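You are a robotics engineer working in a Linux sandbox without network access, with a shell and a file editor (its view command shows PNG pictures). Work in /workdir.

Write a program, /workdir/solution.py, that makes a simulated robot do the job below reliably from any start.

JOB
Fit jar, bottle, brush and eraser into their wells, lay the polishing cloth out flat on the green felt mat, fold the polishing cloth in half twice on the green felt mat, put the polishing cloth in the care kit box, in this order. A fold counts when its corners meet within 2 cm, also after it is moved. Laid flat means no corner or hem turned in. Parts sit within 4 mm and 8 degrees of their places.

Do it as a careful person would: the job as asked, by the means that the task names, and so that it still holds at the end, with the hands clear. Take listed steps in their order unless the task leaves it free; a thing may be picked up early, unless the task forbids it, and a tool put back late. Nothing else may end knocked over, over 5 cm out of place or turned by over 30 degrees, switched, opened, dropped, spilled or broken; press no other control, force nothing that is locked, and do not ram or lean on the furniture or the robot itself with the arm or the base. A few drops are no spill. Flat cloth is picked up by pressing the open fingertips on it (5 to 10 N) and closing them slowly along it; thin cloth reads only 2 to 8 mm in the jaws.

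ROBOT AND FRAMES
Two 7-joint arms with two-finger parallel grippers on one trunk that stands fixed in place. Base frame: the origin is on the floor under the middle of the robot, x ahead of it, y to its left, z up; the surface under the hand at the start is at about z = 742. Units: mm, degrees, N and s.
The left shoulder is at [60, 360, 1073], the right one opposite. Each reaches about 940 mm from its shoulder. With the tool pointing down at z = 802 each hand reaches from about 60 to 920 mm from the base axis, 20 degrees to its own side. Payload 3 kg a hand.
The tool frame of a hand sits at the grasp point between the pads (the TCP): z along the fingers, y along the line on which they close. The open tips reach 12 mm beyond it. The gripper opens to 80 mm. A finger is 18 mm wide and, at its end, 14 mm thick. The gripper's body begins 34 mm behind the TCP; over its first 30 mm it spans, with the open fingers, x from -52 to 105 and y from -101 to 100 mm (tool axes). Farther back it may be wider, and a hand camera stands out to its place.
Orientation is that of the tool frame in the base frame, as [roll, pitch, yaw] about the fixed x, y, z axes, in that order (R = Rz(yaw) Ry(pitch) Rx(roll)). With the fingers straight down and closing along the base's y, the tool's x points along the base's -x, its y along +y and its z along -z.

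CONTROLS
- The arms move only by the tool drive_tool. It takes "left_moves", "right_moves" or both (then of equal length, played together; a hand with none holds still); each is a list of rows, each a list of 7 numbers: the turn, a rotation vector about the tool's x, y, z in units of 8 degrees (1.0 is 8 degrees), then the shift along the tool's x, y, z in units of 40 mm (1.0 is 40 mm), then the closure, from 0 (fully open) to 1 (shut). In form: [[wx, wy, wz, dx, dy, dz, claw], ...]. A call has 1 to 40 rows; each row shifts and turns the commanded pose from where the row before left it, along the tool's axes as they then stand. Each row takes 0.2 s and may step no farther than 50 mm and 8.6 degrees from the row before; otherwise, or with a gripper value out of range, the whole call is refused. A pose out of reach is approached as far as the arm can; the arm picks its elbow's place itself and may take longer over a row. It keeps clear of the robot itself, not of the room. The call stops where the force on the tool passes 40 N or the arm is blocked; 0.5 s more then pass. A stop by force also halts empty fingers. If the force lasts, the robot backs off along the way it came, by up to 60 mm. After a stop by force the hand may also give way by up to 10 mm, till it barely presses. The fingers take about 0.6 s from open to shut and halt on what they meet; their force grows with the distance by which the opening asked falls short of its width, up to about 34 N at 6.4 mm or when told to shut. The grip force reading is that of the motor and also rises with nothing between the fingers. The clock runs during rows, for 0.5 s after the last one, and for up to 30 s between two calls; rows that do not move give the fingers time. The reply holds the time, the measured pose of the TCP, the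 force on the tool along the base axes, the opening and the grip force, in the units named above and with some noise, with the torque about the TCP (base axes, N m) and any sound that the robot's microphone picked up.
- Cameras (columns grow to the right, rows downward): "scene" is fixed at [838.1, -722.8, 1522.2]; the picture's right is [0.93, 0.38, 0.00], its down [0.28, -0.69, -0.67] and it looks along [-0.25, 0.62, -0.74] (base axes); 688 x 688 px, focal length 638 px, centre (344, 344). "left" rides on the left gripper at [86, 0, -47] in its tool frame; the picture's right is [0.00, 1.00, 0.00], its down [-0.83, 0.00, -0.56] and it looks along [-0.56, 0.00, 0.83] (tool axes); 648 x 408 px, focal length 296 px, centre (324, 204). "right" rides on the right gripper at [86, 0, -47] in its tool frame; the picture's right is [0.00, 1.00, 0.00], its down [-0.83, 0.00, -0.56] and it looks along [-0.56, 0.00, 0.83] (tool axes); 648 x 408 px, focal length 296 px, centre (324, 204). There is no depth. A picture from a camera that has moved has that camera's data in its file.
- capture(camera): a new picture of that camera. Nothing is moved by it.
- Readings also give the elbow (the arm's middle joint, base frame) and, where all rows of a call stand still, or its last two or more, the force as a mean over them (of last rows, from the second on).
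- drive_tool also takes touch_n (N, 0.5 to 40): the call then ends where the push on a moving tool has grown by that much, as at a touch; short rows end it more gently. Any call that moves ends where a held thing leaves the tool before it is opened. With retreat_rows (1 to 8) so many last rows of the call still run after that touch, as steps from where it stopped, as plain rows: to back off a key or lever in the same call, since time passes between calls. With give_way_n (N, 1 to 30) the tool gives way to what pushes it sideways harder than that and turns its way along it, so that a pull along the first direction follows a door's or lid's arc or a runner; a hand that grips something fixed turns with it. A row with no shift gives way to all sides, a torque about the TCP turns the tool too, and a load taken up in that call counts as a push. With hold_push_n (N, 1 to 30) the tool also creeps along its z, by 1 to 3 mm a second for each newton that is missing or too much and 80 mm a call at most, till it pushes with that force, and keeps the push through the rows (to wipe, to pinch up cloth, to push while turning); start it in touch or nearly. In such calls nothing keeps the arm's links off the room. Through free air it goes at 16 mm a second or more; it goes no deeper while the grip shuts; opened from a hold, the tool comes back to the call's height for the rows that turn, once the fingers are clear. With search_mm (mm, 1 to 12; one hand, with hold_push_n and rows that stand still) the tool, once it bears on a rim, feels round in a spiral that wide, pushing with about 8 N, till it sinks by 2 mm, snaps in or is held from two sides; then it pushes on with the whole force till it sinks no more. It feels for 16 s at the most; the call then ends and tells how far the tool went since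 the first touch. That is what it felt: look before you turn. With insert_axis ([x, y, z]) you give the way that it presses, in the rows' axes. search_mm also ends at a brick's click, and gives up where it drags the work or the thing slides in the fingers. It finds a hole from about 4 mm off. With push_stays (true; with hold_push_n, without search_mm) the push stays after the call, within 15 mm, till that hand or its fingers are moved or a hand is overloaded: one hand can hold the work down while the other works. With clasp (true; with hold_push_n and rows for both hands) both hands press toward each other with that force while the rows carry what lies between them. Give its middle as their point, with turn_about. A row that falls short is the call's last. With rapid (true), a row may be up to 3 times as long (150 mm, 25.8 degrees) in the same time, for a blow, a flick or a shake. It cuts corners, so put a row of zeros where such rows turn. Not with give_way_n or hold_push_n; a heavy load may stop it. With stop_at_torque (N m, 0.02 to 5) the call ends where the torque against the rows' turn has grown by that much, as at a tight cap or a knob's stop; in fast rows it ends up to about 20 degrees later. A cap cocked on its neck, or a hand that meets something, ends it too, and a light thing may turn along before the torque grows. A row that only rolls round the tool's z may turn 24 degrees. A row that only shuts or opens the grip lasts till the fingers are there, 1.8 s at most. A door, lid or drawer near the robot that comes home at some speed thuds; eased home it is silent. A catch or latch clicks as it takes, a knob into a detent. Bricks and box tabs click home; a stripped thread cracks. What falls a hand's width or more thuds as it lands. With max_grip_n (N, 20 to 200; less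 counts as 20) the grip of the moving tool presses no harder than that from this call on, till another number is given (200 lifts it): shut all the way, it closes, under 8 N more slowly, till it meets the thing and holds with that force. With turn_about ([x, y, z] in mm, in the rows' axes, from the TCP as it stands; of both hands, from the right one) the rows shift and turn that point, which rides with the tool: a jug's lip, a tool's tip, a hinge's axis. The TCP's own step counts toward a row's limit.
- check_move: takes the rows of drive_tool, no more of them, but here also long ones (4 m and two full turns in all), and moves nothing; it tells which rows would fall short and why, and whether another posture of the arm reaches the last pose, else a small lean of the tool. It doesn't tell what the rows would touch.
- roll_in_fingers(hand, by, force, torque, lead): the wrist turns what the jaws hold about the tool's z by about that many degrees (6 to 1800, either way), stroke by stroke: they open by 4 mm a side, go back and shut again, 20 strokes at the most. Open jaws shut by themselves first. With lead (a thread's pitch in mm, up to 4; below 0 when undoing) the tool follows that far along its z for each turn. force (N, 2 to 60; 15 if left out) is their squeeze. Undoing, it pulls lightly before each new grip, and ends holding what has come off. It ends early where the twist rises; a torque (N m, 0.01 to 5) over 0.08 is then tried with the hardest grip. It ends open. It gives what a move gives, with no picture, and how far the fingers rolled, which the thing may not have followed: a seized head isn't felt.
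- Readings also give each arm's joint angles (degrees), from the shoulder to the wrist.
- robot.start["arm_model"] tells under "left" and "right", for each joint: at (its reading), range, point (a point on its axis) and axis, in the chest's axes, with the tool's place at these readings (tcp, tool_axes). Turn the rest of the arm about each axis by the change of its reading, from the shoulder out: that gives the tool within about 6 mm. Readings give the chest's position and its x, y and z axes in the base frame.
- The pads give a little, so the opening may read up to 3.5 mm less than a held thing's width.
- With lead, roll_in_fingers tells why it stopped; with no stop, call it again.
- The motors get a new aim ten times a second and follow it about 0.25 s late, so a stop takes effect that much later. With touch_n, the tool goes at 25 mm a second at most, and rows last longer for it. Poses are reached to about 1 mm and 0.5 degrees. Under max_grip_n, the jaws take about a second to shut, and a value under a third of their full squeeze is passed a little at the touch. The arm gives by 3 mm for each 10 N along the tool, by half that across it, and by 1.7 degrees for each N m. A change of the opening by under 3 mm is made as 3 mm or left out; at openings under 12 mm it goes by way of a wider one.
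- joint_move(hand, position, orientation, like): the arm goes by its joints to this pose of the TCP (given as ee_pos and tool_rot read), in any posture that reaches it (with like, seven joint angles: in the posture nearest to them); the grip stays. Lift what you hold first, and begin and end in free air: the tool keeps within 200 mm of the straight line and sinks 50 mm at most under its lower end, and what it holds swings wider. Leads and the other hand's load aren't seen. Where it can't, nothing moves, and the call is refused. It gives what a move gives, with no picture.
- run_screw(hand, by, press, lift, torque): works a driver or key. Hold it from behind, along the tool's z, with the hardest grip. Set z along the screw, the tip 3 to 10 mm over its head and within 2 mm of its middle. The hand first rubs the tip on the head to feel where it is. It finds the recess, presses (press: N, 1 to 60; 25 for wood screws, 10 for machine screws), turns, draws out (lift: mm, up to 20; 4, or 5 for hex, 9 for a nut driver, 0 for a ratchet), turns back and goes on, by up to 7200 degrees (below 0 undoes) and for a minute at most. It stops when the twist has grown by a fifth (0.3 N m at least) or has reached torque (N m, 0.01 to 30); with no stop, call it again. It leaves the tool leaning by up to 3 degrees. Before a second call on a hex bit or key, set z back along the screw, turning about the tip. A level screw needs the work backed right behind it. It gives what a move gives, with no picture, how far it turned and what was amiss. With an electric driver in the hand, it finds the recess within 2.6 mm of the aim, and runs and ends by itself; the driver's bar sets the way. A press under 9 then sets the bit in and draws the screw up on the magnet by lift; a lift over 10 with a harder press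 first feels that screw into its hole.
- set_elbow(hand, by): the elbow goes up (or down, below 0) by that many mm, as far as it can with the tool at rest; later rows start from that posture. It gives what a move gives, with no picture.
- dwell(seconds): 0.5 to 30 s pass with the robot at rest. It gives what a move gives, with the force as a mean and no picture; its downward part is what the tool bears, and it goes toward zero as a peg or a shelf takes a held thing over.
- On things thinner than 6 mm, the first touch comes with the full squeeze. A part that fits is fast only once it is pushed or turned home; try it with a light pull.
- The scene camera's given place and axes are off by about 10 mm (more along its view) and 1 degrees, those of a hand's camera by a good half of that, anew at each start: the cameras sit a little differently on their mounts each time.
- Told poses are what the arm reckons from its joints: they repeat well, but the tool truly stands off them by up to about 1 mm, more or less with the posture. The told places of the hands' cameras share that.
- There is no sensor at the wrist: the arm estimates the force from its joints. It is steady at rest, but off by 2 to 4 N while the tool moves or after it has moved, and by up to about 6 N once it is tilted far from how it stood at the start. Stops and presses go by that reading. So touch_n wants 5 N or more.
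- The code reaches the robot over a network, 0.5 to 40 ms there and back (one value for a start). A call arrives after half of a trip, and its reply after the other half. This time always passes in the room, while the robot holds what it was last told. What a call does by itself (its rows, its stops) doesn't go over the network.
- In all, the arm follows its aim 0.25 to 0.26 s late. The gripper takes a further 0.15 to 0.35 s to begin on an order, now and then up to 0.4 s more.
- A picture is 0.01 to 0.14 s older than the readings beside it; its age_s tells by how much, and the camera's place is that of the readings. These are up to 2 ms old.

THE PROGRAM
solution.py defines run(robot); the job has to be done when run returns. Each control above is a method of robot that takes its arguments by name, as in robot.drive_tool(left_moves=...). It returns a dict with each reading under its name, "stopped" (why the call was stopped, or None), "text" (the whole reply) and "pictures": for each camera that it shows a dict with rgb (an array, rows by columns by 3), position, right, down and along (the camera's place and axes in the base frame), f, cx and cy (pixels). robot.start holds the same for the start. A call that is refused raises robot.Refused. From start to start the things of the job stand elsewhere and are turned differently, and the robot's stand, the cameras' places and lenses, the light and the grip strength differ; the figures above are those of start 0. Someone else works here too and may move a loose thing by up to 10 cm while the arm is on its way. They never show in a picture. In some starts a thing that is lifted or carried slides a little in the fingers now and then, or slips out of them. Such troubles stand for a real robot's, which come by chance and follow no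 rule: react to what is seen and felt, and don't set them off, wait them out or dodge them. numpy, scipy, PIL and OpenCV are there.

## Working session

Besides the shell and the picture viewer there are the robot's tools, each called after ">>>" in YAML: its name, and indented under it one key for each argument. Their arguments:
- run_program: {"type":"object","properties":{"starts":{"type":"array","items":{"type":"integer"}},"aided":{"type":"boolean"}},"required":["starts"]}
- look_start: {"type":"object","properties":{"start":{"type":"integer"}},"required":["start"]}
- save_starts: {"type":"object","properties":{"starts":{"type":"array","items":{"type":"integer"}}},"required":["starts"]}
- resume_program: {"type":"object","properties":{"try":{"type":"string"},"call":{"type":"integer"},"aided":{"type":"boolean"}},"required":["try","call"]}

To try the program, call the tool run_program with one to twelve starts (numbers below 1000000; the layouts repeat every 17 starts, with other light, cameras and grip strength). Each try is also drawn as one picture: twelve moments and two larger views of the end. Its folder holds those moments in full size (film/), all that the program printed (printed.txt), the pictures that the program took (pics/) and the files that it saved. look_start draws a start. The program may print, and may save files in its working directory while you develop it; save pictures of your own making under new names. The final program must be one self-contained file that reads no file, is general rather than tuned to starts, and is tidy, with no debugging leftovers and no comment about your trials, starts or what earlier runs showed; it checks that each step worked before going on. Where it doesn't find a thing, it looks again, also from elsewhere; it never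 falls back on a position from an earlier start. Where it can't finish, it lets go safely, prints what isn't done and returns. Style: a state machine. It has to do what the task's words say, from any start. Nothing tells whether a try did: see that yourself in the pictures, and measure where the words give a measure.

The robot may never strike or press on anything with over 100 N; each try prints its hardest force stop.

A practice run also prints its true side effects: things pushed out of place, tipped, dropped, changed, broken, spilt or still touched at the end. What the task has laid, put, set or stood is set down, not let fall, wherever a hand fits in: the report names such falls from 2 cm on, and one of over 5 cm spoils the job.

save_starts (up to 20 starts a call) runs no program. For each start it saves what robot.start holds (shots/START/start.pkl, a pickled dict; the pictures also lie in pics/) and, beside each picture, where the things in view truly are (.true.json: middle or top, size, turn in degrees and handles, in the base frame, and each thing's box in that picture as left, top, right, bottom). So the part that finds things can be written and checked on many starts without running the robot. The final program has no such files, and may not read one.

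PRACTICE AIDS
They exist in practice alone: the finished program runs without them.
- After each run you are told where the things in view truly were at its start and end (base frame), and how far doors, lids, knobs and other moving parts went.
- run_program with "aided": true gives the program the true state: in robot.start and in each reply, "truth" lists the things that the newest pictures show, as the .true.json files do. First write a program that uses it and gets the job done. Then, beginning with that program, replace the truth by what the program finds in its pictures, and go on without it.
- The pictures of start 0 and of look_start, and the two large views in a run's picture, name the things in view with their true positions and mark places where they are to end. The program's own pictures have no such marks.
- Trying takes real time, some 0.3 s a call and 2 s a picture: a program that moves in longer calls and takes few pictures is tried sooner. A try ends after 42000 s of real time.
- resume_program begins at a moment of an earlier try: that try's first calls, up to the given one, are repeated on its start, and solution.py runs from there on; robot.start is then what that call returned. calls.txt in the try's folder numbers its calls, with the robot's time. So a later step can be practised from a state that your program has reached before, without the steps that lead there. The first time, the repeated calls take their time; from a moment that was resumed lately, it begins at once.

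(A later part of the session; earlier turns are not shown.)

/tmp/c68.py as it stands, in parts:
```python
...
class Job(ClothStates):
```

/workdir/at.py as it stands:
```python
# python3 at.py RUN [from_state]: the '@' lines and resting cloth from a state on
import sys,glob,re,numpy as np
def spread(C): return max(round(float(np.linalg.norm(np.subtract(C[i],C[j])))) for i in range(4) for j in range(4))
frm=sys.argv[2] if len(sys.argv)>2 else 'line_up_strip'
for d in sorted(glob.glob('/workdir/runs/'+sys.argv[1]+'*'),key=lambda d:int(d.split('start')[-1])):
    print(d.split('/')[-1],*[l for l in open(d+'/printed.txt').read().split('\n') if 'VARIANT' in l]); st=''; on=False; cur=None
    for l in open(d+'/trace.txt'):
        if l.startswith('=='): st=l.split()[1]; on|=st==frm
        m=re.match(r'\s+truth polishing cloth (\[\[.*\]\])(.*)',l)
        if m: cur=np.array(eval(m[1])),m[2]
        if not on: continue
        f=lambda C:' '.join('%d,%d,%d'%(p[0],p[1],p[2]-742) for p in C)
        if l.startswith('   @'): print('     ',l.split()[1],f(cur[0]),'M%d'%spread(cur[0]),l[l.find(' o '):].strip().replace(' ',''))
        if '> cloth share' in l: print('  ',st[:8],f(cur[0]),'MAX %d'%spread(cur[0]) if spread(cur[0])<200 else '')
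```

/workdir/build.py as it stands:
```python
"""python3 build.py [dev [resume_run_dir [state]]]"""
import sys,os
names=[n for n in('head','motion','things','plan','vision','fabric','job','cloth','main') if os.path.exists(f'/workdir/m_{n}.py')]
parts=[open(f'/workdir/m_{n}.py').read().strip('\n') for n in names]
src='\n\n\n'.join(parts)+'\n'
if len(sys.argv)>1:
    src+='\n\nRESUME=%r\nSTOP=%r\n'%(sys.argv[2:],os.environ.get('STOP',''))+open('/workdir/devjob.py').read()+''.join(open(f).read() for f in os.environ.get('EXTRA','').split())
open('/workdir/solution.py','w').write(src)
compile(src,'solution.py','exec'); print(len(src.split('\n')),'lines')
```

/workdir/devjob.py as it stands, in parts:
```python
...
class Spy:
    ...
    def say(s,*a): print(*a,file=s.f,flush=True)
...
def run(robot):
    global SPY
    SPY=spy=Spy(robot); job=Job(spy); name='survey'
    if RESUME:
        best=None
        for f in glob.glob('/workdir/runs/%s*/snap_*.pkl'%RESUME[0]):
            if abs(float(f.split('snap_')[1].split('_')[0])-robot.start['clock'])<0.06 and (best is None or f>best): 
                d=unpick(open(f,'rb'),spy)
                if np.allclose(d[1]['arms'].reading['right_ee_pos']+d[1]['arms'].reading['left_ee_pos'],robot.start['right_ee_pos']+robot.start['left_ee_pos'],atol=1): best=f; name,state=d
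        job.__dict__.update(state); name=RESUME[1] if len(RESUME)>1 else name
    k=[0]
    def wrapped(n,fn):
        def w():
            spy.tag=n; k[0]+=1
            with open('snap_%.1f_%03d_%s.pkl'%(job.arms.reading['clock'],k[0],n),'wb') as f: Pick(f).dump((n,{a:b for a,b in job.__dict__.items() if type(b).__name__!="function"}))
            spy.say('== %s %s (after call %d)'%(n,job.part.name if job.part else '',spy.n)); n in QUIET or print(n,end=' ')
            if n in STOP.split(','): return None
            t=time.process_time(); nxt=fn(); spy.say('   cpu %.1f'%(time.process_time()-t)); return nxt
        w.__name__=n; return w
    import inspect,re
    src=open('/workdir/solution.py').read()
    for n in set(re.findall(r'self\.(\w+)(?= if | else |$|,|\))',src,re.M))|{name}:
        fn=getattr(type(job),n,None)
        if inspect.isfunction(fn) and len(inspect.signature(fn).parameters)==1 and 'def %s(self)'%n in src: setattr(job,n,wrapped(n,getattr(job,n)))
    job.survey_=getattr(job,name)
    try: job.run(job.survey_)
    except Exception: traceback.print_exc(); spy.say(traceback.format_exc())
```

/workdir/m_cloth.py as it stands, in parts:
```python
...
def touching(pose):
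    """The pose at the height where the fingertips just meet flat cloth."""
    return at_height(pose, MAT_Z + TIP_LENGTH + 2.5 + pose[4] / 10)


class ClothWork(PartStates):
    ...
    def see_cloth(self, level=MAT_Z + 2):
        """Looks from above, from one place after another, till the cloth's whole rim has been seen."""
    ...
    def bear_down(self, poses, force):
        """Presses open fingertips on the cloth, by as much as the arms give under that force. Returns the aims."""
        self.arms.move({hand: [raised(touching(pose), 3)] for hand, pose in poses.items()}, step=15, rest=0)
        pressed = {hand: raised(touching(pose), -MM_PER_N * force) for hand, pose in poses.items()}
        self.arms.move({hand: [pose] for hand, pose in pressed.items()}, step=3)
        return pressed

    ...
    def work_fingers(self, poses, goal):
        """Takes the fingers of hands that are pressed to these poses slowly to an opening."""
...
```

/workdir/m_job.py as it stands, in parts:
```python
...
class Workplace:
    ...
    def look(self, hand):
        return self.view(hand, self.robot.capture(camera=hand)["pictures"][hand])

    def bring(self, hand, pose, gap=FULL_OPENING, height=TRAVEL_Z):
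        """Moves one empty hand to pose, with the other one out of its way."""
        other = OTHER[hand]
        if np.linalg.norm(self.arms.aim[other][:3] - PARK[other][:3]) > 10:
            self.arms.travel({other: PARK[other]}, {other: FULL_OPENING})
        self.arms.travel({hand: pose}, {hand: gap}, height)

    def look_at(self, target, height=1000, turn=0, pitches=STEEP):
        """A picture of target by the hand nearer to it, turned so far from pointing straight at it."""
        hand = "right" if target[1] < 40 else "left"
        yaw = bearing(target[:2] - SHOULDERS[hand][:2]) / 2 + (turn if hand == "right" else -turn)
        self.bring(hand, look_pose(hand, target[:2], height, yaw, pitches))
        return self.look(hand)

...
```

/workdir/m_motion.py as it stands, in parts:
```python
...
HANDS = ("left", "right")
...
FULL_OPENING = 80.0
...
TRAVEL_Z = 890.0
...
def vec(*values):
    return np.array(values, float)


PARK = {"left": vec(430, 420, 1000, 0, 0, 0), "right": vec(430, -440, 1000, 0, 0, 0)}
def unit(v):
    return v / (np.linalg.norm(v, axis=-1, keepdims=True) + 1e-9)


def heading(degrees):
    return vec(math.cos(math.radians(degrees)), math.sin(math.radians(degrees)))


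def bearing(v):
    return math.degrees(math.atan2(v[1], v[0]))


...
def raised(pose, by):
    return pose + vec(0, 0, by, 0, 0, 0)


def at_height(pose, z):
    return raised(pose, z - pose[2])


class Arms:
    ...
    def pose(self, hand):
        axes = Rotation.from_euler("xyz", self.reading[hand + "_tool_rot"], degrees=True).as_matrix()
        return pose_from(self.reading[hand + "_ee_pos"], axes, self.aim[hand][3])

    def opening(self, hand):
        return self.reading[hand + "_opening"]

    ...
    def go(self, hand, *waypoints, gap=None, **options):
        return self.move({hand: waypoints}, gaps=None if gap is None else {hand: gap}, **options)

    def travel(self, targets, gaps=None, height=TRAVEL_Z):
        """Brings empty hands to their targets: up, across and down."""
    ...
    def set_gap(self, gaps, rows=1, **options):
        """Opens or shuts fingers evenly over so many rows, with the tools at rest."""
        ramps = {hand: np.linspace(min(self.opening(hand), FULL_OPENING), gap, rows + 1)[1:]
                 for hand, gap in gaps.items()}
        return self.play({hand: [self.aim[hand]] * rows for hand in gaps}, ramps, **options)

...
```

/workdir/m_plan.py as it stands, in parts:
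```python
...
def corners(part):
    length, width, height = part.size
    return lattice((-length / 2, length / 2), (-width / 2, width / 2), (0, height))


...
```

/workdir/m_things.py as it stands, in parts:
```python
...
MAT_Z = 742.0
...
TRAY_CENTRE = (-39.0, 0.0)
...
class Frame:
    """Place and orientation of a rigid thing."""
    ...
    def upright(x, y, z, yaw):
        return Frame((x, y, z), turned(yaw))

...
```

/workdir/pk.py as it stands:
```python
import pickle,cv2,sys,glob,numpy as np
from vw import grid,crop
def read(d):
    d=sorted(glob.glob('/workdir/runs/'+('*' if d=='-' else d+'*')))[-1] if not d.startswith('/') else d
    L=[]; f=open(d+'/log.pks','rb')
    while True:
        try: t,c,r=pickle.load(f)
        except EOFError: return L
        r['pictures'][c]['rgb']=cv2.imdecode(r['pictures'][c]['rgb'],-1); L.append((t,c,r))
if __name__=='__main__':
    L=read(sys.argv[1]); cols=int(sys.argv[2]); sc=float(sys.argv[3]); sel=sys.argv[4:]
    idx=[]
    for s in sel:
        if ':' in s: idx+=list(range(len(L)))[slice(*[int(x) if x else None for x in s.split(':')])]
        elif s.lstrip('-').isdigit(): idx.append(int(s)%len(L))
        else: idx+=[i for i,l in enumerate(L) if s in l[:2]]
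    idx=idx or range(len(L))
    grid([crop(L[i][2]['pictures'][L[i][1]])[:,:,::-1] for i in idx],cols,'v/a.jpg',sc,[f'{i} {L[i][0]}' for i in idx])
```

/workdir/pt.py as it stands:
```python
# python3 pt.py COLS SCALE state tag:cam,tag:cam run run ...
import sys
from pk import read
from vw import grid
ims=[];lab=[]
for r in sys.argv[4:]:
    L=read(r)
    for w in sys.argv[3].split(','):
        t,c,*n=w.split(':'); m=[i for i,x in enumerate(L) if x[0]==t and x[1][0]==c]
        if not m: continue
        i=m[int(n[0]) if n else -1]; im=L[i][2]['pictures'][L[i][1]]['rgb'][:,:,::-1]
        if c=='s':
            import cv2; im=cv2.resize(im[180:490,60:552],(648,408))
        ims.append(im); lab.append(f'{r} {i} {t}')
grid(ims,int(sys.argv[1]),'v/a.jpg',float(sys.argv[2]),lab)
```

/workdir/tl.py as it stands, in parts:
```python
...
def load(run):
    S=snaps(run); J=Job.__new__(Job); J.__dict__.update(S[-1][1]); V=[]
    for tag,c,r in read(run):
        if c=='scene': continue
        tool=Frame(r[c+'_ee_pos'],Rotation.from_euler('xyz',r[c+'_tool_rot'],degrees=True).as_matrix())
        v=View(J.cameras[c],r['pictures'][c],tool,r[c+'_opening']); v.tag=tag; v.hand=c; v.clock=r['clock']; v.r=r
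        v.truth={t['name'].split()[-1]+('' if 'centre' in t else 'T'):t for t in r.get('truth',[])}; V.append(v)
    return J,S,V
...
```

View /workdir/v/a.jpg

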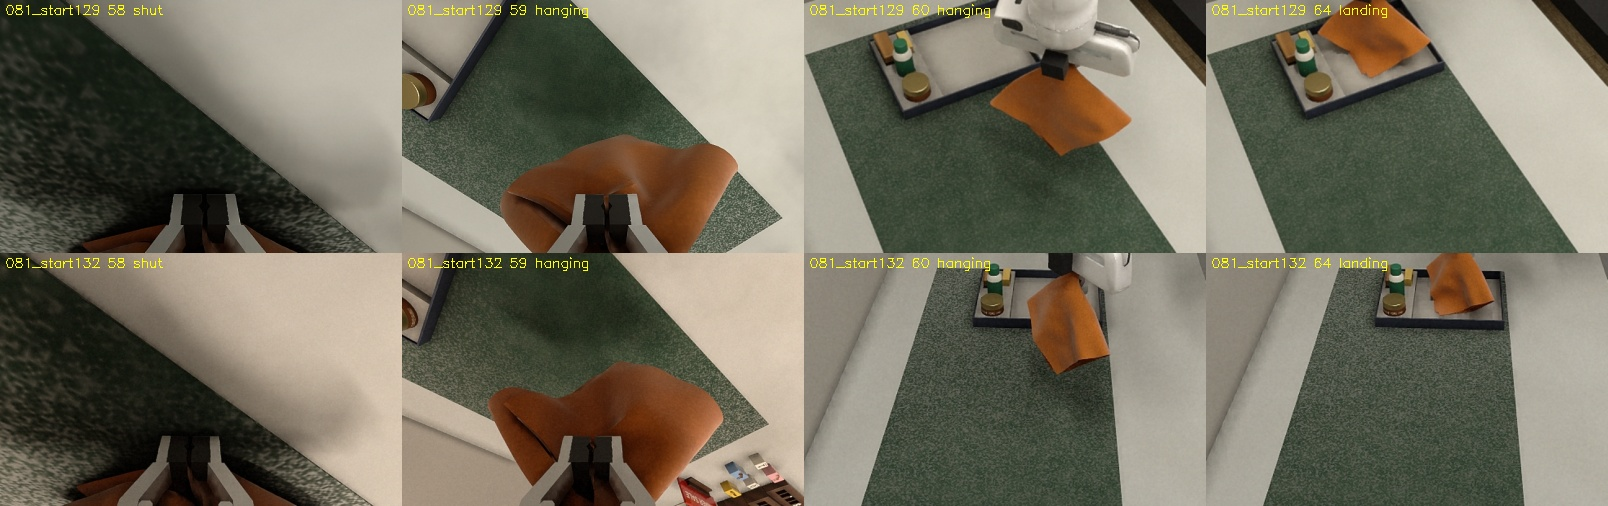

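```bash
cd /workdir && cat f1.py; python3 f1.py 080 081 2>&1 | cut -c1-170; grep -A40 "== fold_once" runs/081_start129/trace.txt | grep "@\|truth polishing" | cut -c1-170; cat dry.py | head -60
```

```text
import sys,glob,re,numpy as np
rows=[]
for run in sys.argv[1:]:
  for d in sorted(glob.glob('/workdir/runs/'+run+'*'),key=lambda d:int(d.split('start')[-1])):
    st=''; cur=None; press=None; seen=False
    for l in open(d+'/trace.txt'):
        if l.startswith('=='): st=l.split()[1]; press=None
        m=re.match(r'\s+truth polishing cloth (\[\[.*\]\])(.*)',l)
        if m: cur=np.array(eval(m[1]),float); tz=m[2].split()[-1]
        if st!='fold_once': continue
        hs=re.findall(r'\| ([lr]) (\[.*?\]) (\[.*?\]) F(\[.*?\]) o([\d.]+) g(\d+)',l)
        if len(hs)==2 and press is None and eval(hs[0][3])[2]>4: press=([eval(h[1]) for h in hs],cur.copy())
        if press and '> cloth share' in l:
            (L,R),C=press; C=C[:,:2]; E=cur[:,:2]
            n=(C[2]+C[3]-C[0]-C[1]); n/=np.linalg.norm(n); t=np.array([-n[1],n[0]])
            ml,mr=(C[0]+C[3])/2,(C[1]+C[2])/2
            sh=((C[3]-C[0])@(C[0]-C[1]))/303
            row=[(L[:2]-ml)@n,(R[:2]-mr)@n,sh,(E[3]-E[0])@n,(E[2]-E[1])@n,(E[3]-E[0])@t,(E[2]-E[1])@t]
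            print(d.split('/')[-1],'off L %4.1f R %4.1f shear %4.1f | T-B across %4.1f %4.1f along %4.1f %4.1f'%tuple(row),tz,'sides',[round(np.linalg.norm(C[i]-C[i-1])) for i in range(4)]); rows.append(row); press=None
print(np.corrcoef(np.array(rows).T).round(2))
080_start109 off L  0.9 R  3.9 shear 23.2 | T-B across  5.0  2.0 along  7.0  3.0 762.0 sides [291, 300, 303, 306]
080_start110 off L  0.5 R  2.0 shear 15.7 | T-B across  4.0  2.0 along  5.0  2.0 762.0 sides [298, 299, 306, 307]
080_start111 off L -0.3 R  2.8 shear 22.1 | T-B across  7.0  2.0 along  5.0  5.0 762.0 sides [291, 301, 302, 306]
080_start112 off L -1.7 R  1.2 shear 22.7 | T-B across  5.4  2.2 along  6.7  3.9 762.0 sides [293, 300, 304, 306]
080_start114 off L  0.8 R  1.7 shear 18.5 | T-B across 12.0  0.0 along -1.0  0.0 762.0 sides [294, 300, 302, 307]
080_start115 off L  1.2 R  4.3 shear 23.2 | T-B across  8.0  3.0 along  4.9  4.0 762.0 sides [291, 300, 304, 307]
080_start116 off L  1.2 R  3.1 shear 23.3 | T-B across  3.2  2.1 along  8.9  5.0 762.0 sides [291, 300, 304, 306]
080_start117 off L -0.5 R  1.9 shear 22.6 | T-B across  6.2  1.1 along  5.8  3.0 762.0 sides [293, 300, 305, 306]
080_start118 off L -2.0 R  1.8 shear  8.0 | T-B across 19.9 -1.1 along -6.4 -6.0 761.0 sides [294, 301, 289, 308]
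080_start119 off L -4.0 R  1.8 shear 22.3 | T-B across  4.0  0.0 along  6.0  4.0 762.0 sides [293, 300, 302, 306]
081_start121 off L -0.7 R  1.3 shear 21.5 | T-B across  7.1  2.1 along  4.8  1.9 762.0 sides [291, 300, 303, 306]
081_start122 off L -1.3 R  3.5 shear 22.5 | T-B across  4.3  1.1 along  9.9  5.0 762.0 sides [291, 301, 302, 306]
081_start123 off L  0.2 R  3.8 shear 17.8 | T-B across  2.2  2.1 along  6.9  1.9 762.0 sides [295, 300, 304, 307]
081_start124 off L -1.8 R  3.5 shear 21.4 | T-B across  4.0  2.0 along  7.0  5.0 762.0 sides [294, 300, 304, 306]
081_start125 off L  3.6 R  3.1 shear 13.8 | T-B across  5.9  1.0 along -2.2 -1.0 762.0 sides [294, 301, 309, 305]
081_start126 off L  1.5 R  1.2 shear 20.3 | T-B across  6.0  2.0 along  5.0  4.0 762.0 sides [292, 301, 303, 305]
081_start127 off L  0.3 R  1.3 shear 11.6 | T-B across  4.0  4.0 along  3.0 -2.0 762.0 sides [297, 292, 305, 308]
081_start128 off L  0.1 R  2.1 shear 23.2 | T-B across  2.1  2.1 along  7.0  4.0 762.0 sides [290, 300, 306, 306]
081_start129 off L -1.1 R  3.1 shear 22.2 | T-B across  6.9  1.9 along  7.1  6.0 763.0 sides [293, 300, 305, 305]
081_start130 off L -0.7 R  1.7 shear 22.6 | T-B across  7.3  3.2 along  6.7  4.9 762.0 sides [291, 300, 303, 307]
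081_start131 off L -0.5 R  5.4 shear 23.2 | T-B across  4.0  1.0 along  8.0  4.0 761.0 sides [291, 300, 304, 306]
081_start132 off L  0.2 R  1.9 shear 25.0 | T-B across  2.9  3.0 along  7.0  3.0 761.0 sides [291, 300, 308, 308]
[[ 1.    0.16 -0.14 -0.13  0.29 -0.18 -0.15]
 [ 0.16  1.    0.26 -0.23 -0.02  0.32  0.29]
 [-0.14  0.26  1.   -0.53  0.3   0.81  0.89]
 [-0.13 -0.23 -0.53  1.   -0.57 -0.79 -0.62]
 [ 0.29 -0.02  0.3  -0.57  1.    0.51  0.38]
 [-0.18  0.32  0.81 -0.79  0.51  1.    0.88]
 [-0.15  0.29  0.89 -0.62  0.38  0.88  1.  ]]
     truth polishing cloth [[549, 159, 744], [524, -143, 743], [793, -149, 743], [803, 157, 743]] 0.88 763.0
   @ shut [[549, 159, 744], [524, -143, 743], [793, -149, 743], [803, 157, 743]] 763.0 o [2.4, 2.4] [674, 122, 758]
     truth polishing cloth [[714, 147, 756], [731, -144, 750], [735, -142, 750], [738, 151, 753]] 0.11 904.0
   @ hanging [[714, 147, 756], [731, -144, 750], [735, -142, 750], [738, 151, 753]] 904.0 o [2.4] [723, 119, 900]
     truth polishing cloth [[669, 156, 743], [664, -147, 744], [666, -141, 745], [676, 163, 743]] 0.52 763.0
"""python3 dry.py RUN state [state...]: runs states of solution.py on a kinematic stand-in, with the cloth as the snapshot had it"""
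import sys,glob,os,numpy as np,types
from scipy.spatial.transform import Rotation as R
os.makedirs('/tmp/dry_start9',exist_ok=True); os.chdir('/tmp/dry_start9')
G={'__name__':'solution'}; m=types.ModuleType('solution'); sys.modules['solution']=m; G=m.__dict__
exec(compile(open('/workdir/solution.py').read(),'solution.py','exec'),G)
class Fake:
    class Refused(Exception): pass
    def __init__(s): s.n=0
    def drive_tool(s,**k):
        r=dict(s.start); s.n+=1; out=[]
        for h in('left','right'):
            rows=k.get(h+'_moves')
            if not rows: continue
            p=np.array(r[h+'_ee_pos']); A=R.from_euler('xyz',r[h+'_tool_rot'],degrees=True).as_matrix(); worst=999; low=999
            for row in rows:
                assert np.linalg.norm(row[:3])*8<=8.6 and np.linalg.norm(row[3:6])*40<=50,row
                p=p+A@row[3:6]*40; A=A@R.from_rotvec(np.array(row[:3])*8,degrees=True).as_matrix()
                pose=G['pose_from'](p,A,s.job.arms.aim[h][3]); worst=min(worst,G['reach_margin'](h,pose))
                low=min(low,G['clearance'](G['Frame'].of_tool(pose)(G['HAND_BODY']),s.job.obstacles()),G['Frame'].of_tool(pose)(G['HAND_BODY'])[:,2].min()-742)
            r[h+'_ee_pos']=p.tolist(); r[h+'_tool_rot']=R.from_matrix(A).as_euler('xyz',degrees=True).tolist(); r[h+'_opening']=max(4.4,80*(1-rows[-1][6]))
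            out.append('%s %s o%.0f reach %.0f body %.0f'%(h[0],pose.round().astype(int).tolist(),r[h+'_opening'],worst,low))
        r['stopped']=None; r['text']=''; s.start=r; print(s.n,len(rows or k['left_moves']),*out); return r
f=Fake()
def snap(name): return G['unpick'](open(sorted(glob.glob('/workdir/runs/%s*/snap_*_%s.pkl'%(sys.argv[1],name)))[-1],'rb'),f)[1]
for a in sys.argv[2:]:
    state,src,mv=(a+'::').split(':')[:3]; d=snap(src or state); f.start=d['arms'].reading
    if mv:
        t,x,y=map(float,mv.split(',')); c=d['cloth']; M=G['turned'](t)[:2,:2]
        c.rim=(c.rim-c.centre)@M.T+(x,y); c.points=(c.points-c.centre)@M.T+(x,y); c.centre=np.array([x,y])
    job=G['Job'].__new__(G['Job']); job.__dict__.update(d); f.job=job
    job.see_cloth=lambda *a: job.cloth; job.cloth_stayed=lambda *a: True; job.show=lambda *a: print('   ',a); job.look=lambda h: None
    print('==',state,job.cloth.centre,job.cloth.yaw)
    try: print('->',getattr(job,state)())
    except G['GiveUp'] as e: print('GiveUp',e)
```

```bash
cd /workdir && cat > x5.py <<'EOF'
DEPTH=17; PIN=1
def grasp_apex(self):
    c,arms=self.see_cloth(MAT_Z+6),self.arms
    _,tip,_,far=c.corners(c.yaw); yaw=bearing(far-tip); d=heading(yaw)
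    first=vec(*tip+d*DEPTH,790,yaw,0,0)
    self.bring('right',at_height(first,TRAVEL_Z))
    if PIN:
        pin=vec(*far-d*45,790,yaw-180+0,0,0)
        arms.travel({'left':pin},{'left':30}); self.bear_down({'left':pin},4)
    arms.go('right',first,step=25,rest=0)
    low=raised(touching(first),-2)
    arms.go('right',raised(low,5),step=10,rest=0); arms.go('right',raised(low,-2),step=3)
    self.work_fingers({'right':raised(low,-2)},24)
    arms.go('right',raised(low,1.5),step=4)
    for _ in range(4):
        if not arms.set_gap({'right':0},max_grip_n=200): break
    self.show('shut','right')
    if PIN: arms.travel({'left':PARK['left']},{'left':FULL_OPENING})
    return first,d
def stow_cloth(self):
    arms=self.arms; centre=self.box((*TRAY_CENTRE,0))[:2]; print('tray',centre)
    first,d=grasp_apex(self); yaw=first[3]
    def on(s,z,p): return vec(*first[:2]+d*s,z,yaw,p,0)
    arms.go('right',on(0,790,0),on(-40,805,-15),on(-80,805,-15),step=15); self.show('lowdrag','scene')
    arms.go('right',on(-80,880,-15),on(-110,880,-15),step=15); self.show('middrag','scene')
    arms.go('right',on(-150,815,-15),step=15); self.show('down','scene')
    arms.go('right',on(-60,900,-15),on(0,960,-15),step=18,rest=2); self.show('hanging','scene')
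    def at(u,z,p=-15): return vec(*centre+heading(self.box.yaw-45)*u,z,self.box.yaw+135,p,0)
    trials={'M1':[(-92,925),(-40,905),(10,880),(60,845),(95,815)],
            'M2':[(-250,925),(-190,890),(-10,885),(50,850),(95,815)],
            'M3':[(-290,925),(-230,890),(-160,845),(50,845),(95,815)],
            'M5':[(-20,925),(-30,905),(-170,905),(-120,900),(-40,890),(10,870),(60,845),(95,815)],
            'M6':[(-92,925),(-20,905),(60,890),(80,850),(95,815)]}
    for name,path in trials.items():
        arms.go('right',at(path[0][0],960),step=20,rest=3); self.show(name+'over','scene')
        arms.go('right',*[at(*p) for p in path[:-2]],step=14); self.show(name+'mid','scene')
        arms.go('right',*[at(*p) for p in path[-2:]],step=14); self.show(name+'laid','scene')
        if name!='M6': arms.go('right',at(40,880),at(-40,960),step=20)
    arms.set_gap({'right':24}); self.show('loosed','right','scene')
    arms.go('right',at(120,850),at(120,890),step=15)
    self.show('rest','right','scene')
Job.stow_cloth=stow_cloth
EOF
cat > x4.py <<'EOF'

def show(self,tag,*hands):
    old=SPY.tag; SPY.tag=tag; SPY.known.pop('polishing cloth',None)
    for h in hands: self.look(h) if h in HANDS else self.robot.capture(camera=h)
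    t=SPY.known.get('polishing cloth'); SPY.tag=old; hs=[h for h in hands if h in HANDS] or ['right']
    SPY.say('   @',tag,t and t[0],t and t[-1],'o',[self.arms.opening(h) for h in hs],self.arms.pose(hs[0])[:3].round().astype(int).tolist())
Job.show=show
EOF
grep "== stow_cloth" runs/081_start129/trace.txt; EXTRA="x4.py x5.py" python3 build.py dev 081_start129 stow_cloth && python3 dry.py 081_start129 stow_cloth | cut -c1-150 | tail -42; python3 - <<'EOF'
import json,glob
for f in glob.glob('/workdir/shots/0/pics/*scene*.true.json')+glob.glob('/workdir/shots/0/*scene*.true.json'):
    d=json.load(open(f)); 
    for t in (d if isinstance(d,list) else d.get('things',[])): print({k:v for k,v in t.items() if k in('name','centre','top','size')})
EOF
```

```text
== stow_cloth  (after call 235)
1736 lines
    ('down', 'scene')
19 14 r [544, -55, 960, 45, -15, 0] o4 reach 156 body 82
    ('hanging', 'scene')
20 15 r [550, -254, 960, 135, -15, 0] o4 reach 155 body 157
    ('M1over', 'scene')
21 12 r [623, -326, 880, 135, -15, 0] o4 reach 135 body 76
    ('M1mid', 'scene')
22 10 r [683, -386, 815, 135, -15, 0] o4 reach 122 body 6
    ('M1laid', 'scene')
23 12 r [587, -291, 960, 135, -15, 0] o4 reach 124 body 19
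24 14 r [439, -143, 960, 135, -15, 0] o4 reach 148 body 151
    ('M2over', 'scene')
25 22 r [608, -312, 885, 135, -15, 0] o4 reach 139 body 82
    ('M2mid', 'scene')
26 11 r [683, -386, 815, 135, -15, 0] o4 reach 122 body 6
    ('M2laid', 'scene')
27 12 r [587, -291, 960, 135, -15, 0] o4 reach 124 body 19
28 16 r [410, -114, 960, 135, -15, 0] o4 reach 148 body 151
    ('M3over', 'scene')
29 15 r [502, -206, 845, 135, -15, 0] o4 reach 171 body 96
    ('M3mid', 'scene')
30 20 r [683, -386, 815, 135, -15, 0] o4 reach 122 body 6
    ('M3laid', 'scene')
31 12 r [587, -291, 960, 135, -15, 0] o4 reach 124 body 19
32 4 r [601, -305, 960, 135, -15, 0] o4 reach 141 body 145
    ('M5over', 'scene')
33 30 r [623, -326, 870, 135, -15, 0] o4 reach 135 body 67
    ('M5mid', 'scene')
34 9 r [683, -386, 815, 135, -15, 0] o4 reach 122 body 6
    ('M5laid', 'scene')
35 12 r [587, -291, 960, 135, -15, 0] o4 reach 124 body 19
36 6 r [550, -254, 960, 135, -15, 0] o4 reach 148 body 151
    ('M6over', 'scene')
37 16 r [658, -362, 890, 135, -15, 0] o4 reach 127 body 75
    ('M6mid', 'scene')
38 8 r [683, -386, 815, 135, -15, 0] o4 reach 122 body 6
    ('M6laid', 'scene')
39 1 r [683, -386, 815, 135, -15, 0] o24 reach 122 body 6
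    ('loosed', 'right', 'scene')
40 7 r [700, -404, 890, 135, -15, 0] o24 reach 119 body 12
    ('rest', 'right', 'scene')
-> None
{'name': 'shoe cream jar', 'centre': [779.0, 176.0, 763.0], 'size': [50.0, 50.0, 43.0]}
{'name': 'sole wash bottle', 'centre': [700.0, -105.0, 788.0], 'size': [34.0, 34.0, 92.0]}
{'name': 'polish brush', 'centre': [730.0, 13.0, 760.0], 'size': [72.0, 28.0, 36.0]}
{'name': 'suede eraser', 'centre': [550.0, 39.0, 758.0], 'size': [50.0, 18.0, 32.0]}
{'name': 'polishing cloth', 'centre': [722.0, 338.0, 753.0]}
{'name': 'green felt mat', 'top': [710.0, 35.0, 742.0], 'size': [896.0, 416.0]}
{'name': 'care kit box', 'top': [616.0, -270.0, 746.0], 'size': [198.0, 200.0]}
{'name': 'care kit box', 'centre': [655.0, -270.0, 755.0], 'size': [206.0, 286.0, 26.0]}
```

>>> resume_program:
  try: "081_start129"
  call: 235
  aided: true

```text
start 129: the program crashed; ended at 331 s after 0 calls; force stops 0; side effects: none; picture: runs/082_start129/film.png
truly, at the start (base frame, mm): shoe cream jar middle [737.0, -102.0, 763.0], turned 55.0 degrees; sole wash bottle middle [649.0, -152.0, 788.0], turned -33.0 degrees; polish brush middle [583.0, -143.0, 760.0], turned -86.0 degrees; suede eraser middle [587.0, -61.0, 758.0], turned -165.0 degrees; polishing cloth middle [727.0, 243.0, 753.0], its own corners [[623.0, 332.0, 744.0], [550.0, 220.0, 743.0], [834.0, 187.0, 743.0], [899.0, 280.0, 749.0]], 39% lying open; green felt mat top [710.0, -15.0, 742.0], turned 90.0 degrees; care kit box top [616.0, -320.0, 746.0], turned -90.0 degrees; care kit box middle [655.0, -320.0, 755.0], turned -90.0 degrees
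truly, at the end (base frame, mm): shoe cream jar middle [757.0, -253.0, 771.0], turned 55.0 degrees; sole wash bottle middle [758.0, -312.0, 796.0], turned -33.0 degrees; polish brush middle [773.0, -379.0, 768.0], turned -90.0 degrees; suede eraser middle [735.0, -378.0, 766.0], turned 90.0 degrees; polishing cloth middle [597.0, -3.0, 750.0], its own corners [[674.0, 59.0, 745.0], [677.0, 51.0, 748.0], [670.0, 66.0, 748.0], [667.0, 64.0, 743.0]], 27% lying open; green felt mat top [710.0, -15.0, 742.0], turned 90.0 degrees; care kit box top [616.0, -320.0, 746.0], turned -90.0 degrees; number one cube middle [580.0, 540.0, 754.0], turned -96.0 degrees; harbour style block middle [642.0, 545.0, 754.0], turned -87.0 degrees; care kit box middle [655.0, -320.0, 755.0], turned -90.0 degrees; meadow style block middle [704.0, 630.0, 754.0], turned -88.0 degrees; sale header middle [780.0, 560.0, 781.0], turned -90.0 degrees
Traceback (most recent call last):
  File "solution.py", line 1669, in run
    job.__dict__.update(state); name=RESUME[1] if len(RESUME)>1 else name
                        ^^^^^
UnboundLocalError: cannot access local variable 'state' where it is not associated with a value
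```

```bash
cd /workdir; grep -n "^ *23[2-7]\b" runs/081_start129/calls.txt | cut -c1-140; grep -B4 "== stow_cloth" runs/081_start129/trace.txt | cut -c1-200; ls runs/082_start129; cat runs/082_start129/calls.txt | tail -3 | cut -c1-200; ls runs | tail -3
```

```text
232:232 327.8 s drive_tool
233:233 329.6 s drive_tool
234:234 331.0 s drive_tool
235:235 331.1 s capture
236:236 332.4 s drive_tool
237:237 334.1 s drive_tool
     truth care kit box [616, -320, 746]
     truth care kit box [655, -320, 755]
   @ tapx [[674, 59, 745], [677, 51, 748], [670, 66, 748], [667, 64, 743]] 782.0 o [0.0] [682, 36, 801]
   cpu 0.6
== stow_cloth  (after call 235)
calls.txt
film
film.png
log.pks
pics
printed.txt
solution.py
trace.txt
233 329.6 s drive_tool
234 331.0 s drive_tool
235 331.1 s capture
081_start131
081_start132
082_start129
```

```bash
cd /workdir && sed -i "s/-robot.start\['clock'\])<0.06/-robot.start['clock'])<0.6/" devjob.py && EXTRA="x4.py x5.py" python3 build.py dev 081_start129 stow_cloth
```

```text
1736 lines
```

>>> resume_program:
  try: "081_start129"
  call: 235
  aided: true

```text
start 129: the program ran to its end; ended at 443 s after 69 calls; force stops 0; side effects: none; picture: runs/083_start129/film.png
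truly, at the start (base frame, mm): shoe cream jar middle [737.0, -102.0, 763.0], turned 55.0 degrees; sole wash bottle middle [649.0, -152.0, 788.0], turned -33.0 degrees; polish brush middle [583.0, -143.0, 760.0], turned -86.0 degrees; suede eraser middle [587.0, -61.0, 758.0], turned -165.0 degrees; polishing cloth middle [727.0, 243.0, 753.0], its own corners [[623.0, 332.0, 744.0], [550.0, 220.0, 743.0], [834.0, 187.0, 743.0], [899.0, 280.0, 749.0]], 39% lying open; green felt mat top [710.0, -15.0, 742.0], turned 90.0 degrees; care kit box top [616.0, -320.0, 746.0], turned -90.0 degrees; care kit box middle [655.0, -320.0, 755.0], turned -90.0 degrees
truly, at the end (base frame, mm): shoe cream jar middle [757.0, -253.0, 771.0], turned 55.0 degrees; sole wash bottle middle [758.0, -312.0, 796.0], turned -33.0 degrees; polish brush middle [773.0, -379.0, 768.0], turned -90.0 degrees; suede eraser middle [735.0, -378.0, 766.0], turned 90.0 degrees; polishing cloth middle [641.0, -358.0, 775.0], its own corners [[579.0, -294.0, 747.0], [590.0, -277.0, 749.0], [568.0, -293.0, 747.0], [590.0, -319.0, 747.0]], 21% lying open; green felt mat top [710.0, -15.0, 742.0], turned 90.0 degrees; care kit box top [616.0, -320.0, 746.0], turned -90.0 degrees; number one cube middle [580.0, 540.0, 754.0], turned -96.0 degrees; harbour style block middle [642.0, 545.0, 754.0], turned -87.0 degrees; dune style block middle [580.0, 630.0, 754.0], turned -90.0 degrees; care kit box middle [655.0, -320.0, 755.0], turned -90.0 degrees; number zero cube middle [642.0, 630.0, 754.0], turned -82.0 degrees; meadow style block middle [704.0, 630.0, 754.0], turned -88.0 degrees; sale header middle [780.0, 560.0, 781.0], turned -90.0 degrees
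stow_cloth tray [ 615.5 -319.4]
```

```bash
cd /workdir; python3 at.py 083 stow_cloth | cut -c1-150; cat runs/083*/printed.txt | tail -5
```

```text
083_start129
   stow_clo 674,59,3 677,51,6 670,66,6 667,64,1 MAX 17
      shut 673,58,3 677,50,3 671,65,7 667,64,1 M17 o[2.4][537,-56,756]
      lowdrag 602,-8,3 605,-17,6 600,-2,6 596,-3,1 M17 o[2.4][478,-112,804]
      middrag 520,-73,2 523,-80,2 517,-65,2 513,-67,1 M16 o[2.4][456,-132,879]
      down 518,-73,7 521,-80,10 514,-65,8 512,-67,3 M17 o[2.4][426,-158,814]
      hanging 565,-20,51 575,-30,53 569,-12,55 543,-29,48 M32 o[2.4][537,-56,960]
      M1over 515,-238,49 523,-227,49 506,-237,51 526,-255,47 M28 o[2.4][551,-254,960]
      M1mid 549,-268,5 558,-253,7 542,-264,8 548,-282,5 M31 o[2.4][624,-326,879]
      M1laid 560,-277,7 569,-262,10 555,-274,10 559,-290,5 M30 o[2.4][684,-386,814]
      M2over 402,-119,45 409,-113,47 389,-120,50 405,-137,45 M24 o[2.4][440,-143,959]
      M2mid 492,-237,17 498,-222,24 488,-240,15 499,-251,19 M29 o[2.4][610,-313,884]
      M2laid 553,-270,5 564,-257,7 548,-267,7 556,-287,5 M31 o[2.4][685,-388,814]
      M3over 370,-81,41 365,-65,50 355,-82,48 383,-95,45 M35 o[2.4][412,-115,958]
      M3mid 394,-108,-1 402,-101,2 385,-116,1 405,-128,-1 M27 o[2.4][504,-207,843]
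      M3laid 555,-265,7 563,-255,10 547,-267,9 560,-280,5 M26 o[2.4][684,-387,812]
      M5over 563,-276,40 562,-272,45 548,-284,47 592,-303,40 M48 o[2.4][602,-305,958]
      M5mid 527,-232,5 525,-213,28 506,-230,28 536,-288,7 M79 o[2.4][624,-326,867]
      M5laid 560,-253,5 570,-244,6 548,-260,5 554,-298,5 M56 o[2.4][685,-387,812]
      M6over 511,-219,38 509,-204,46 497,-220,46 520,-237,47 M35 o[2.4][552,-255,957]
      M6mid 578,-295,5 590,-278,5 568,-297,5 590,-319,6 M41 o[2.4][660,-362,887]
      M6laid 578,-294,5 590,-277,7 567,-294,5 590,-319,5 M42 o[2.4][685,-387,811]
      loosed 578,-294,5 590,-277,7 567,-293,5 590,-319,5 M42 o[24.6][685,-387,812]
      rest 579,-294,5 590,-277,7 568,-293,5 590,-319,5 M42 o[24.6][703,-404,886]
stow_cloth tray [ 615.5 -319.4]
```

```bash
cd /workdir && python3 pt.py 4 0.62 lowdrag:s,middrag:s,down:s,hanging:s,M1laid:s,M3mid:s,M3laid:s,rest:s 083_start129 && echo ok
```

```text
ok
```

View /workdir/v/a.jpg

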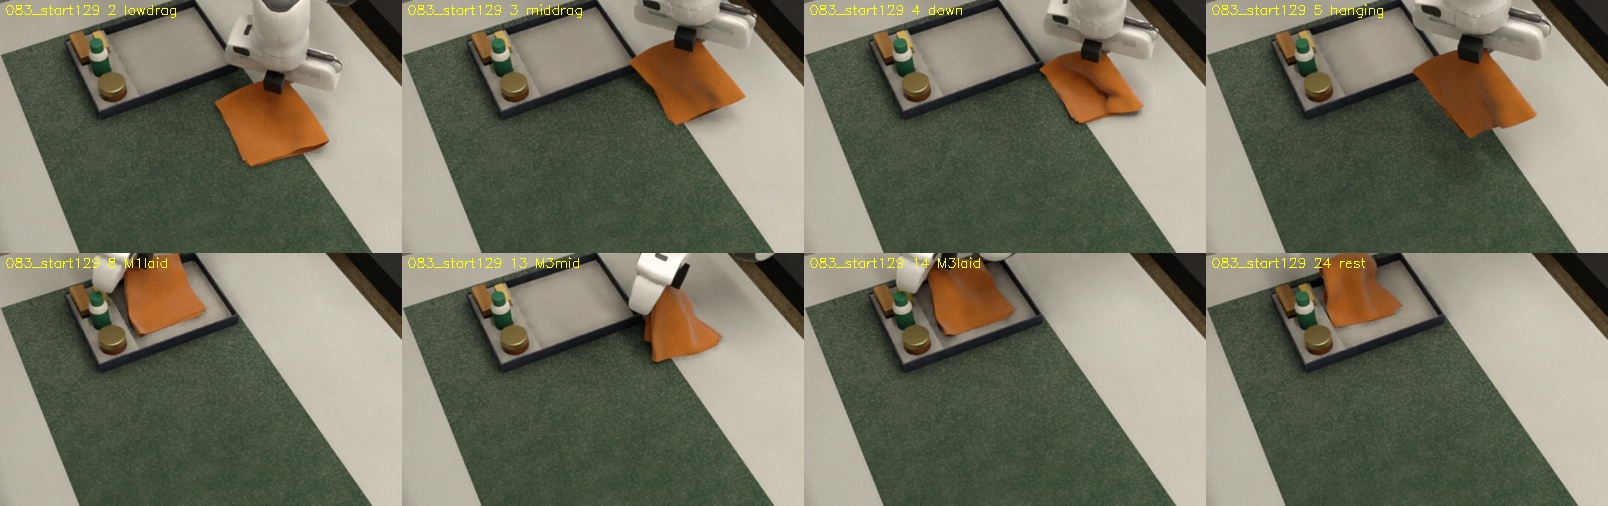

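```bash
cd /workdir && cat > tx.py <<'EOF'
import numpy as np
def sim(pts,L,a0=45):
    P=np.array(pts[0],float); Q=P+L*np.array([np.cos(np.radians(a0)),np.sin(np.radians(a0))]); out=[]; worst=0
    for b in pts[1:]:
        b=np.array(b,float); n=int(np.linalg.norm(b-P)/3)+1; h=np.degrees(np.arctan2(*(P-b)[::-1]))
        for p in np.linspace(P,b,n+1)[1:]:
            d=(Q-p)/np.linalg.norm(Q-p); Q=p+L*d; a=np.degrees(np.arctan2(d[1],d[0])); worst=max(worst,abs((h-a+180)%360-180))
        P=b; out.append(round(a))
    return out,round(worst)
for pts in ([(-80,260),(-140,170),(-150,90),(-110,10),(-30,-40),(62,-62)],
            [(-80,260),(-130,180),(-135,110),(-90,30),(-20,-25),(62,-62)],
            [(-80,260),(-150,190),(-170,110),(-130,30),(-50,-20),(62,-62)],
            [(-80,260),(-115,180),(-110,100),(-70,20),(-10,-35),(62,-62)]):
    print(pts,[sim(pts,L) for L in (110,135,160)])
EOF
python3 tx.py
python3 - <<'EOF'
import re
s=open('/workdir/x5.py').read()
s=s[:s.index('def stow_cloth')]+'''def stow_cloth(self):
    arms=self.arms; tray=self.box@Frame.upright(*TRAY_CENTRE,0,0)
    first,d=grasp_apex(self); H=808
    stops=[first[:2],*tray([(x,y,0) for x,y in((-130,180),(-135,110),(-90,30),(-20,-25),(62,-62))])[:,:2]]
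    tail=first[:2]+135*d
    arms.go('right',at_height(first,785),step=10,rest=0)
    for k,(a,b) in enumerate(zip(stops,stops[1:])):
        poses=[]
        for p in np.linspace(a,b,7)[1:]:
            tail=p+135*unit(tail-p); poses.append(vec(*p,H+10*(k==4),bearing(tail-p),-15,0))
        arms.go('right',*poses,step=16); self.show('leg%d'%k,'scene')
    arms.set_gap({'right':24}); self.show('loosed','right','scene')
    end=arms.aim['right']; out=vec(*-25*heading(end[3]),35,0,0,0)
    arms.go('right',end+out,raised(end+out,40),step=15)
    self.look_at(tray.origin[:2]-(40,0),1030,0); self.show('rest','right','scene')
Job.stow_cloth=stow_cloth
'''
open('/workdir/x5.py','w').write(s)
EOF
EXTRA="x4.py x5.py" python3 build.py dev 081_start129 stow_cloth && python3 dry.py 081_start129 stow_cloth | cut -c1-150 | tail -19
```

```text
[(-80, 260), (-140, 170), (-150, 90), (-110, 10), (-30, -40), (62, -62)] [([52, 68, 94, 123, 147], 53), ([51, 65, 88, 116, 140], 58), ([51, 63, 84, 110, 133], 63)]
[(-80, 260), (-130, 180), (-135, 110), (-90, 30), (-20, -25), (62, -62)] [([52, 68, 95, 120, 139], 50), ([51, 65, 90, 113, 133], 53), ([51, 63, 85, 108, 127], 56)]
[(-80, 260), (-150, 190), (-170, 110), (-130, 30), (-50, -20), (62, -62)] [([45, 61, 90, 121, 146], 57), ([45, 59, 85, 114, 140], 62), ([45, 57, 80, 107, 133], 67)]
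[(-80, 260), (-115, 180), (-110, 100), (-70, 20), (-10, -35), (62, -62)] [([57, 75, 97, 118, 138], 41), ([55, 72, 92, 112, 131], 47), ([54, 69, 88, 106, 125], 52)]
1729 lines
15 18 l [430, 420, 1000, 0, 0, 0] o80 reach 151 body 188
16 3 r [544, -55, 785, 45, 0, 0] o4 reach 212 body 58
17 13 r [485, -139, 808, 50, -15, 0] o4 reach 181 body 67
    ('leg0', 'scene')
18 7 r [480, -209, 808, 64, -15, 0] o4 reach 258 body 59
    ('leg1', 'scene')
19 7 r [525, -289, 808, 89, -15, 0] o4 reach 242 body 59
    ('leg2', 'scene')
20 7 r [596, -344, 808, 112, -15, 0] o4 reach 180 body 46
    ('leg3', 'scene')
21 8 r [678, -381, 818, 132, -15, 0] o4 reach 130 body 9
    ('leg4', 'scene')
22 1 r [678, -381, 818, 132, -15, 0] o24 reach 130 body 9
    ('loosed', 'right', 'scene')
23 7 r [694, -400, 893, 132, -15, 0] o24 reach 126 body 15
24 1 r [694, -400, 893, 132, -15, 0] o24 reach 126 body 74
25 18 r [602, -318, 1030, 2, -20, 0] o80 reach 143 body 78
    ('rest', 'right', 'scene')
-> None
```

>>> resume_program:
  try: "081_start129"
  call: 235
  aided: true

```text
start 129: the program ran to its end; ended at 390 s after 41 calls; force stops 0; side effects: none; picture: runs/084_start129/film.png
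truly, at the start (base frame, mm): shoe cream jar middle [737.0, -102.0, 763.0], turned 55.0 degrees; sole wash bottle middle [649.0, -152.0, 788.0], turned -33.0 degrees; polish brush middle [583.0, -143.0, 760.0], turned -86.0 degrees; suede eraser middle [587.0, -61.0, 758.0], turned -165.0 degrees; polishing cloth middle [727.0, 243.0, 753.0], its own corners [[623.0, 332.0, 744.0], [550.0, 220.0, 743.0], [834.0, 187.0, 743.0], [899.0, 280.0, 749.0]], 39% lying open; green felt mat top [710.0, -15.0, 742.0], turned 90.0 degrees; care kit box top [616.0, -320.0, 746.0], turned -90.0 degrees; care kit box middle [655.0, -320.0, 755.0], turned -90.0 degrees
truly, at the end (base frame, mm): shoe cream jar middle [757.0, -253.0, 771.0], turned 55.0 degrees; sole wash bottle middle [758.0, -312.0, 796.0], turned -33.0 degrees; polish brush middle [773.0, -379.0, 768.0], turned -90.0 degrees; suede eraser middle [735.0, -378.0, 766.0], turned 90.0 degrees; polishing cloth middle [625.0, -349.0, 755.0], its own corners [[547.0, -289.0, 749.0], [554.0, -281.0, 752.0], [540.0, -290.0, 753.0], [544.0, -298.0, 747.0]], 26% lying open; green felt mat top [710.0, -15.0, 742.0], turned 90.0 degrees; care kit box top [616.0, -320.0, 746.0], turned -90.0 degrees; number one cube middle [580.0, 540.0, 754.0], turned -96.0 degrees; harbour style block middle [642.0, 545.0, 754.0], turned -87.0 degrees; dune style block middle [580.0, 630.0, 754.0], turned -90.0 degrees; care kit box middle [655.0, -320.0, 755.0], turned -90.0 degrees; number zero cube middle [642.0, 630.0, 754.0], turned -82.0 degrees; meadow style block middle [704.0, 630.0, 754.0], turned -88.0 degrees; sale header middle [780.0, 560.0, 781.0], turned -90.0 degrees
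stow_cloth
```

```bash
cd /workdir; python3 at.py 084 stow_cloth | cut -c1-150; python3 pt.py 4 0.62 leg0:s,leg1:s,leg2:s,leg3:s,leg4:s,loosed:r,rest:s,rest:r 084_start129 && echo ok
```

```text
084_start129
   stow_clo 674,59,3 677,51,6 670,66,6 667,64,1 MAX 17
      shut 674,58,3 677,50,3 671,65,7 667,64,1 M17 o[2.4][537,-58,756]
      leg0 590,-18,3 594,-26,6 586,-11,6 583,-13,1 M18 o[2.4][485,-140,808]
      leg1 547,-64,3 553,-70,6 541,-59,6 539,-62,1 M17 o[2.4][480,-210,808]
      leg2 484,-129,2 492,-129,5 474,-129,4 478,-134,-1 M18 o[2.4][525,-290,808]
      leg3 474,-222,3 476,-217,9 466,-226,-1 474,-230,-1 M17 o[2.4][596,-346,809]
      leg4 547,-289,7 553,-281,10 539,-290,10 543,-298,5 M20 o[2.4][677,-382,818]
      loosed 547,-289,7 554,-281,10 540,-290,11 544,-298,5 M20 o[24.6][677,-382,819]
      rest 547,-289,7 554,-281,10 540,-290,11 544,-298,5 M20 o[79.8][603,-319,1030]
ok
```

View /workdir/v/a.jpg

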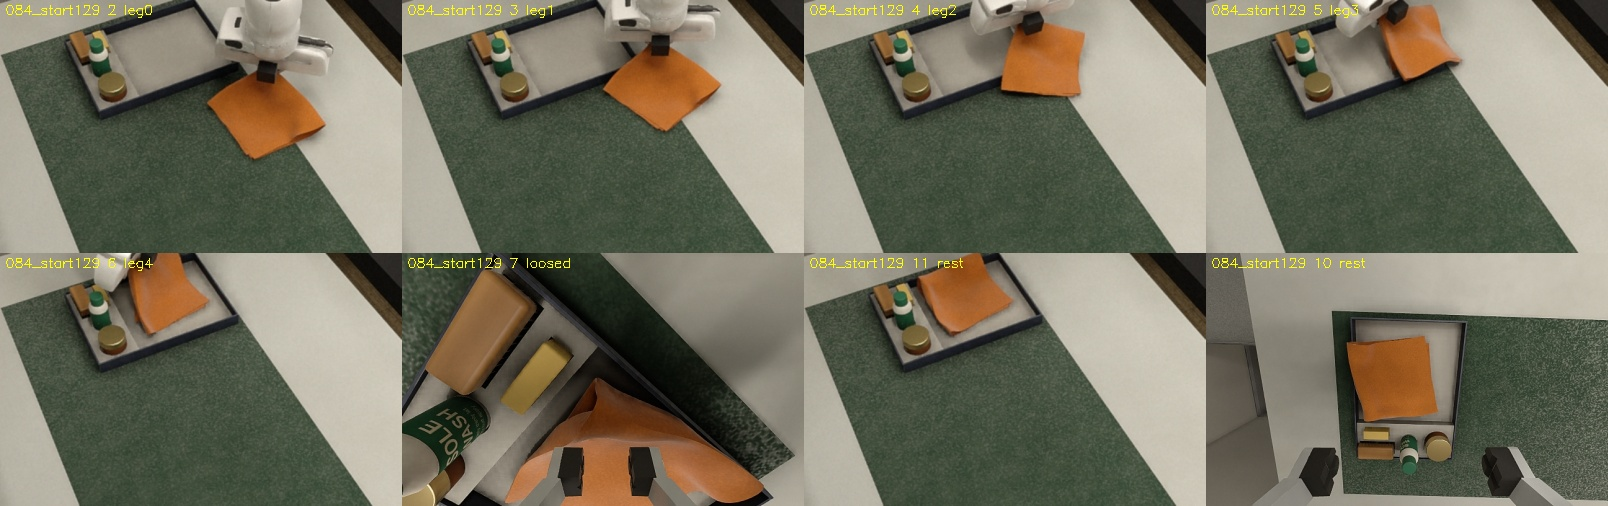

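>>> save_starts:
  starts: [0]

```text
shots/0: start.pkl, pics/000_scene.true.json, pics/000_right.true.json, pics/000_left.true.json
```

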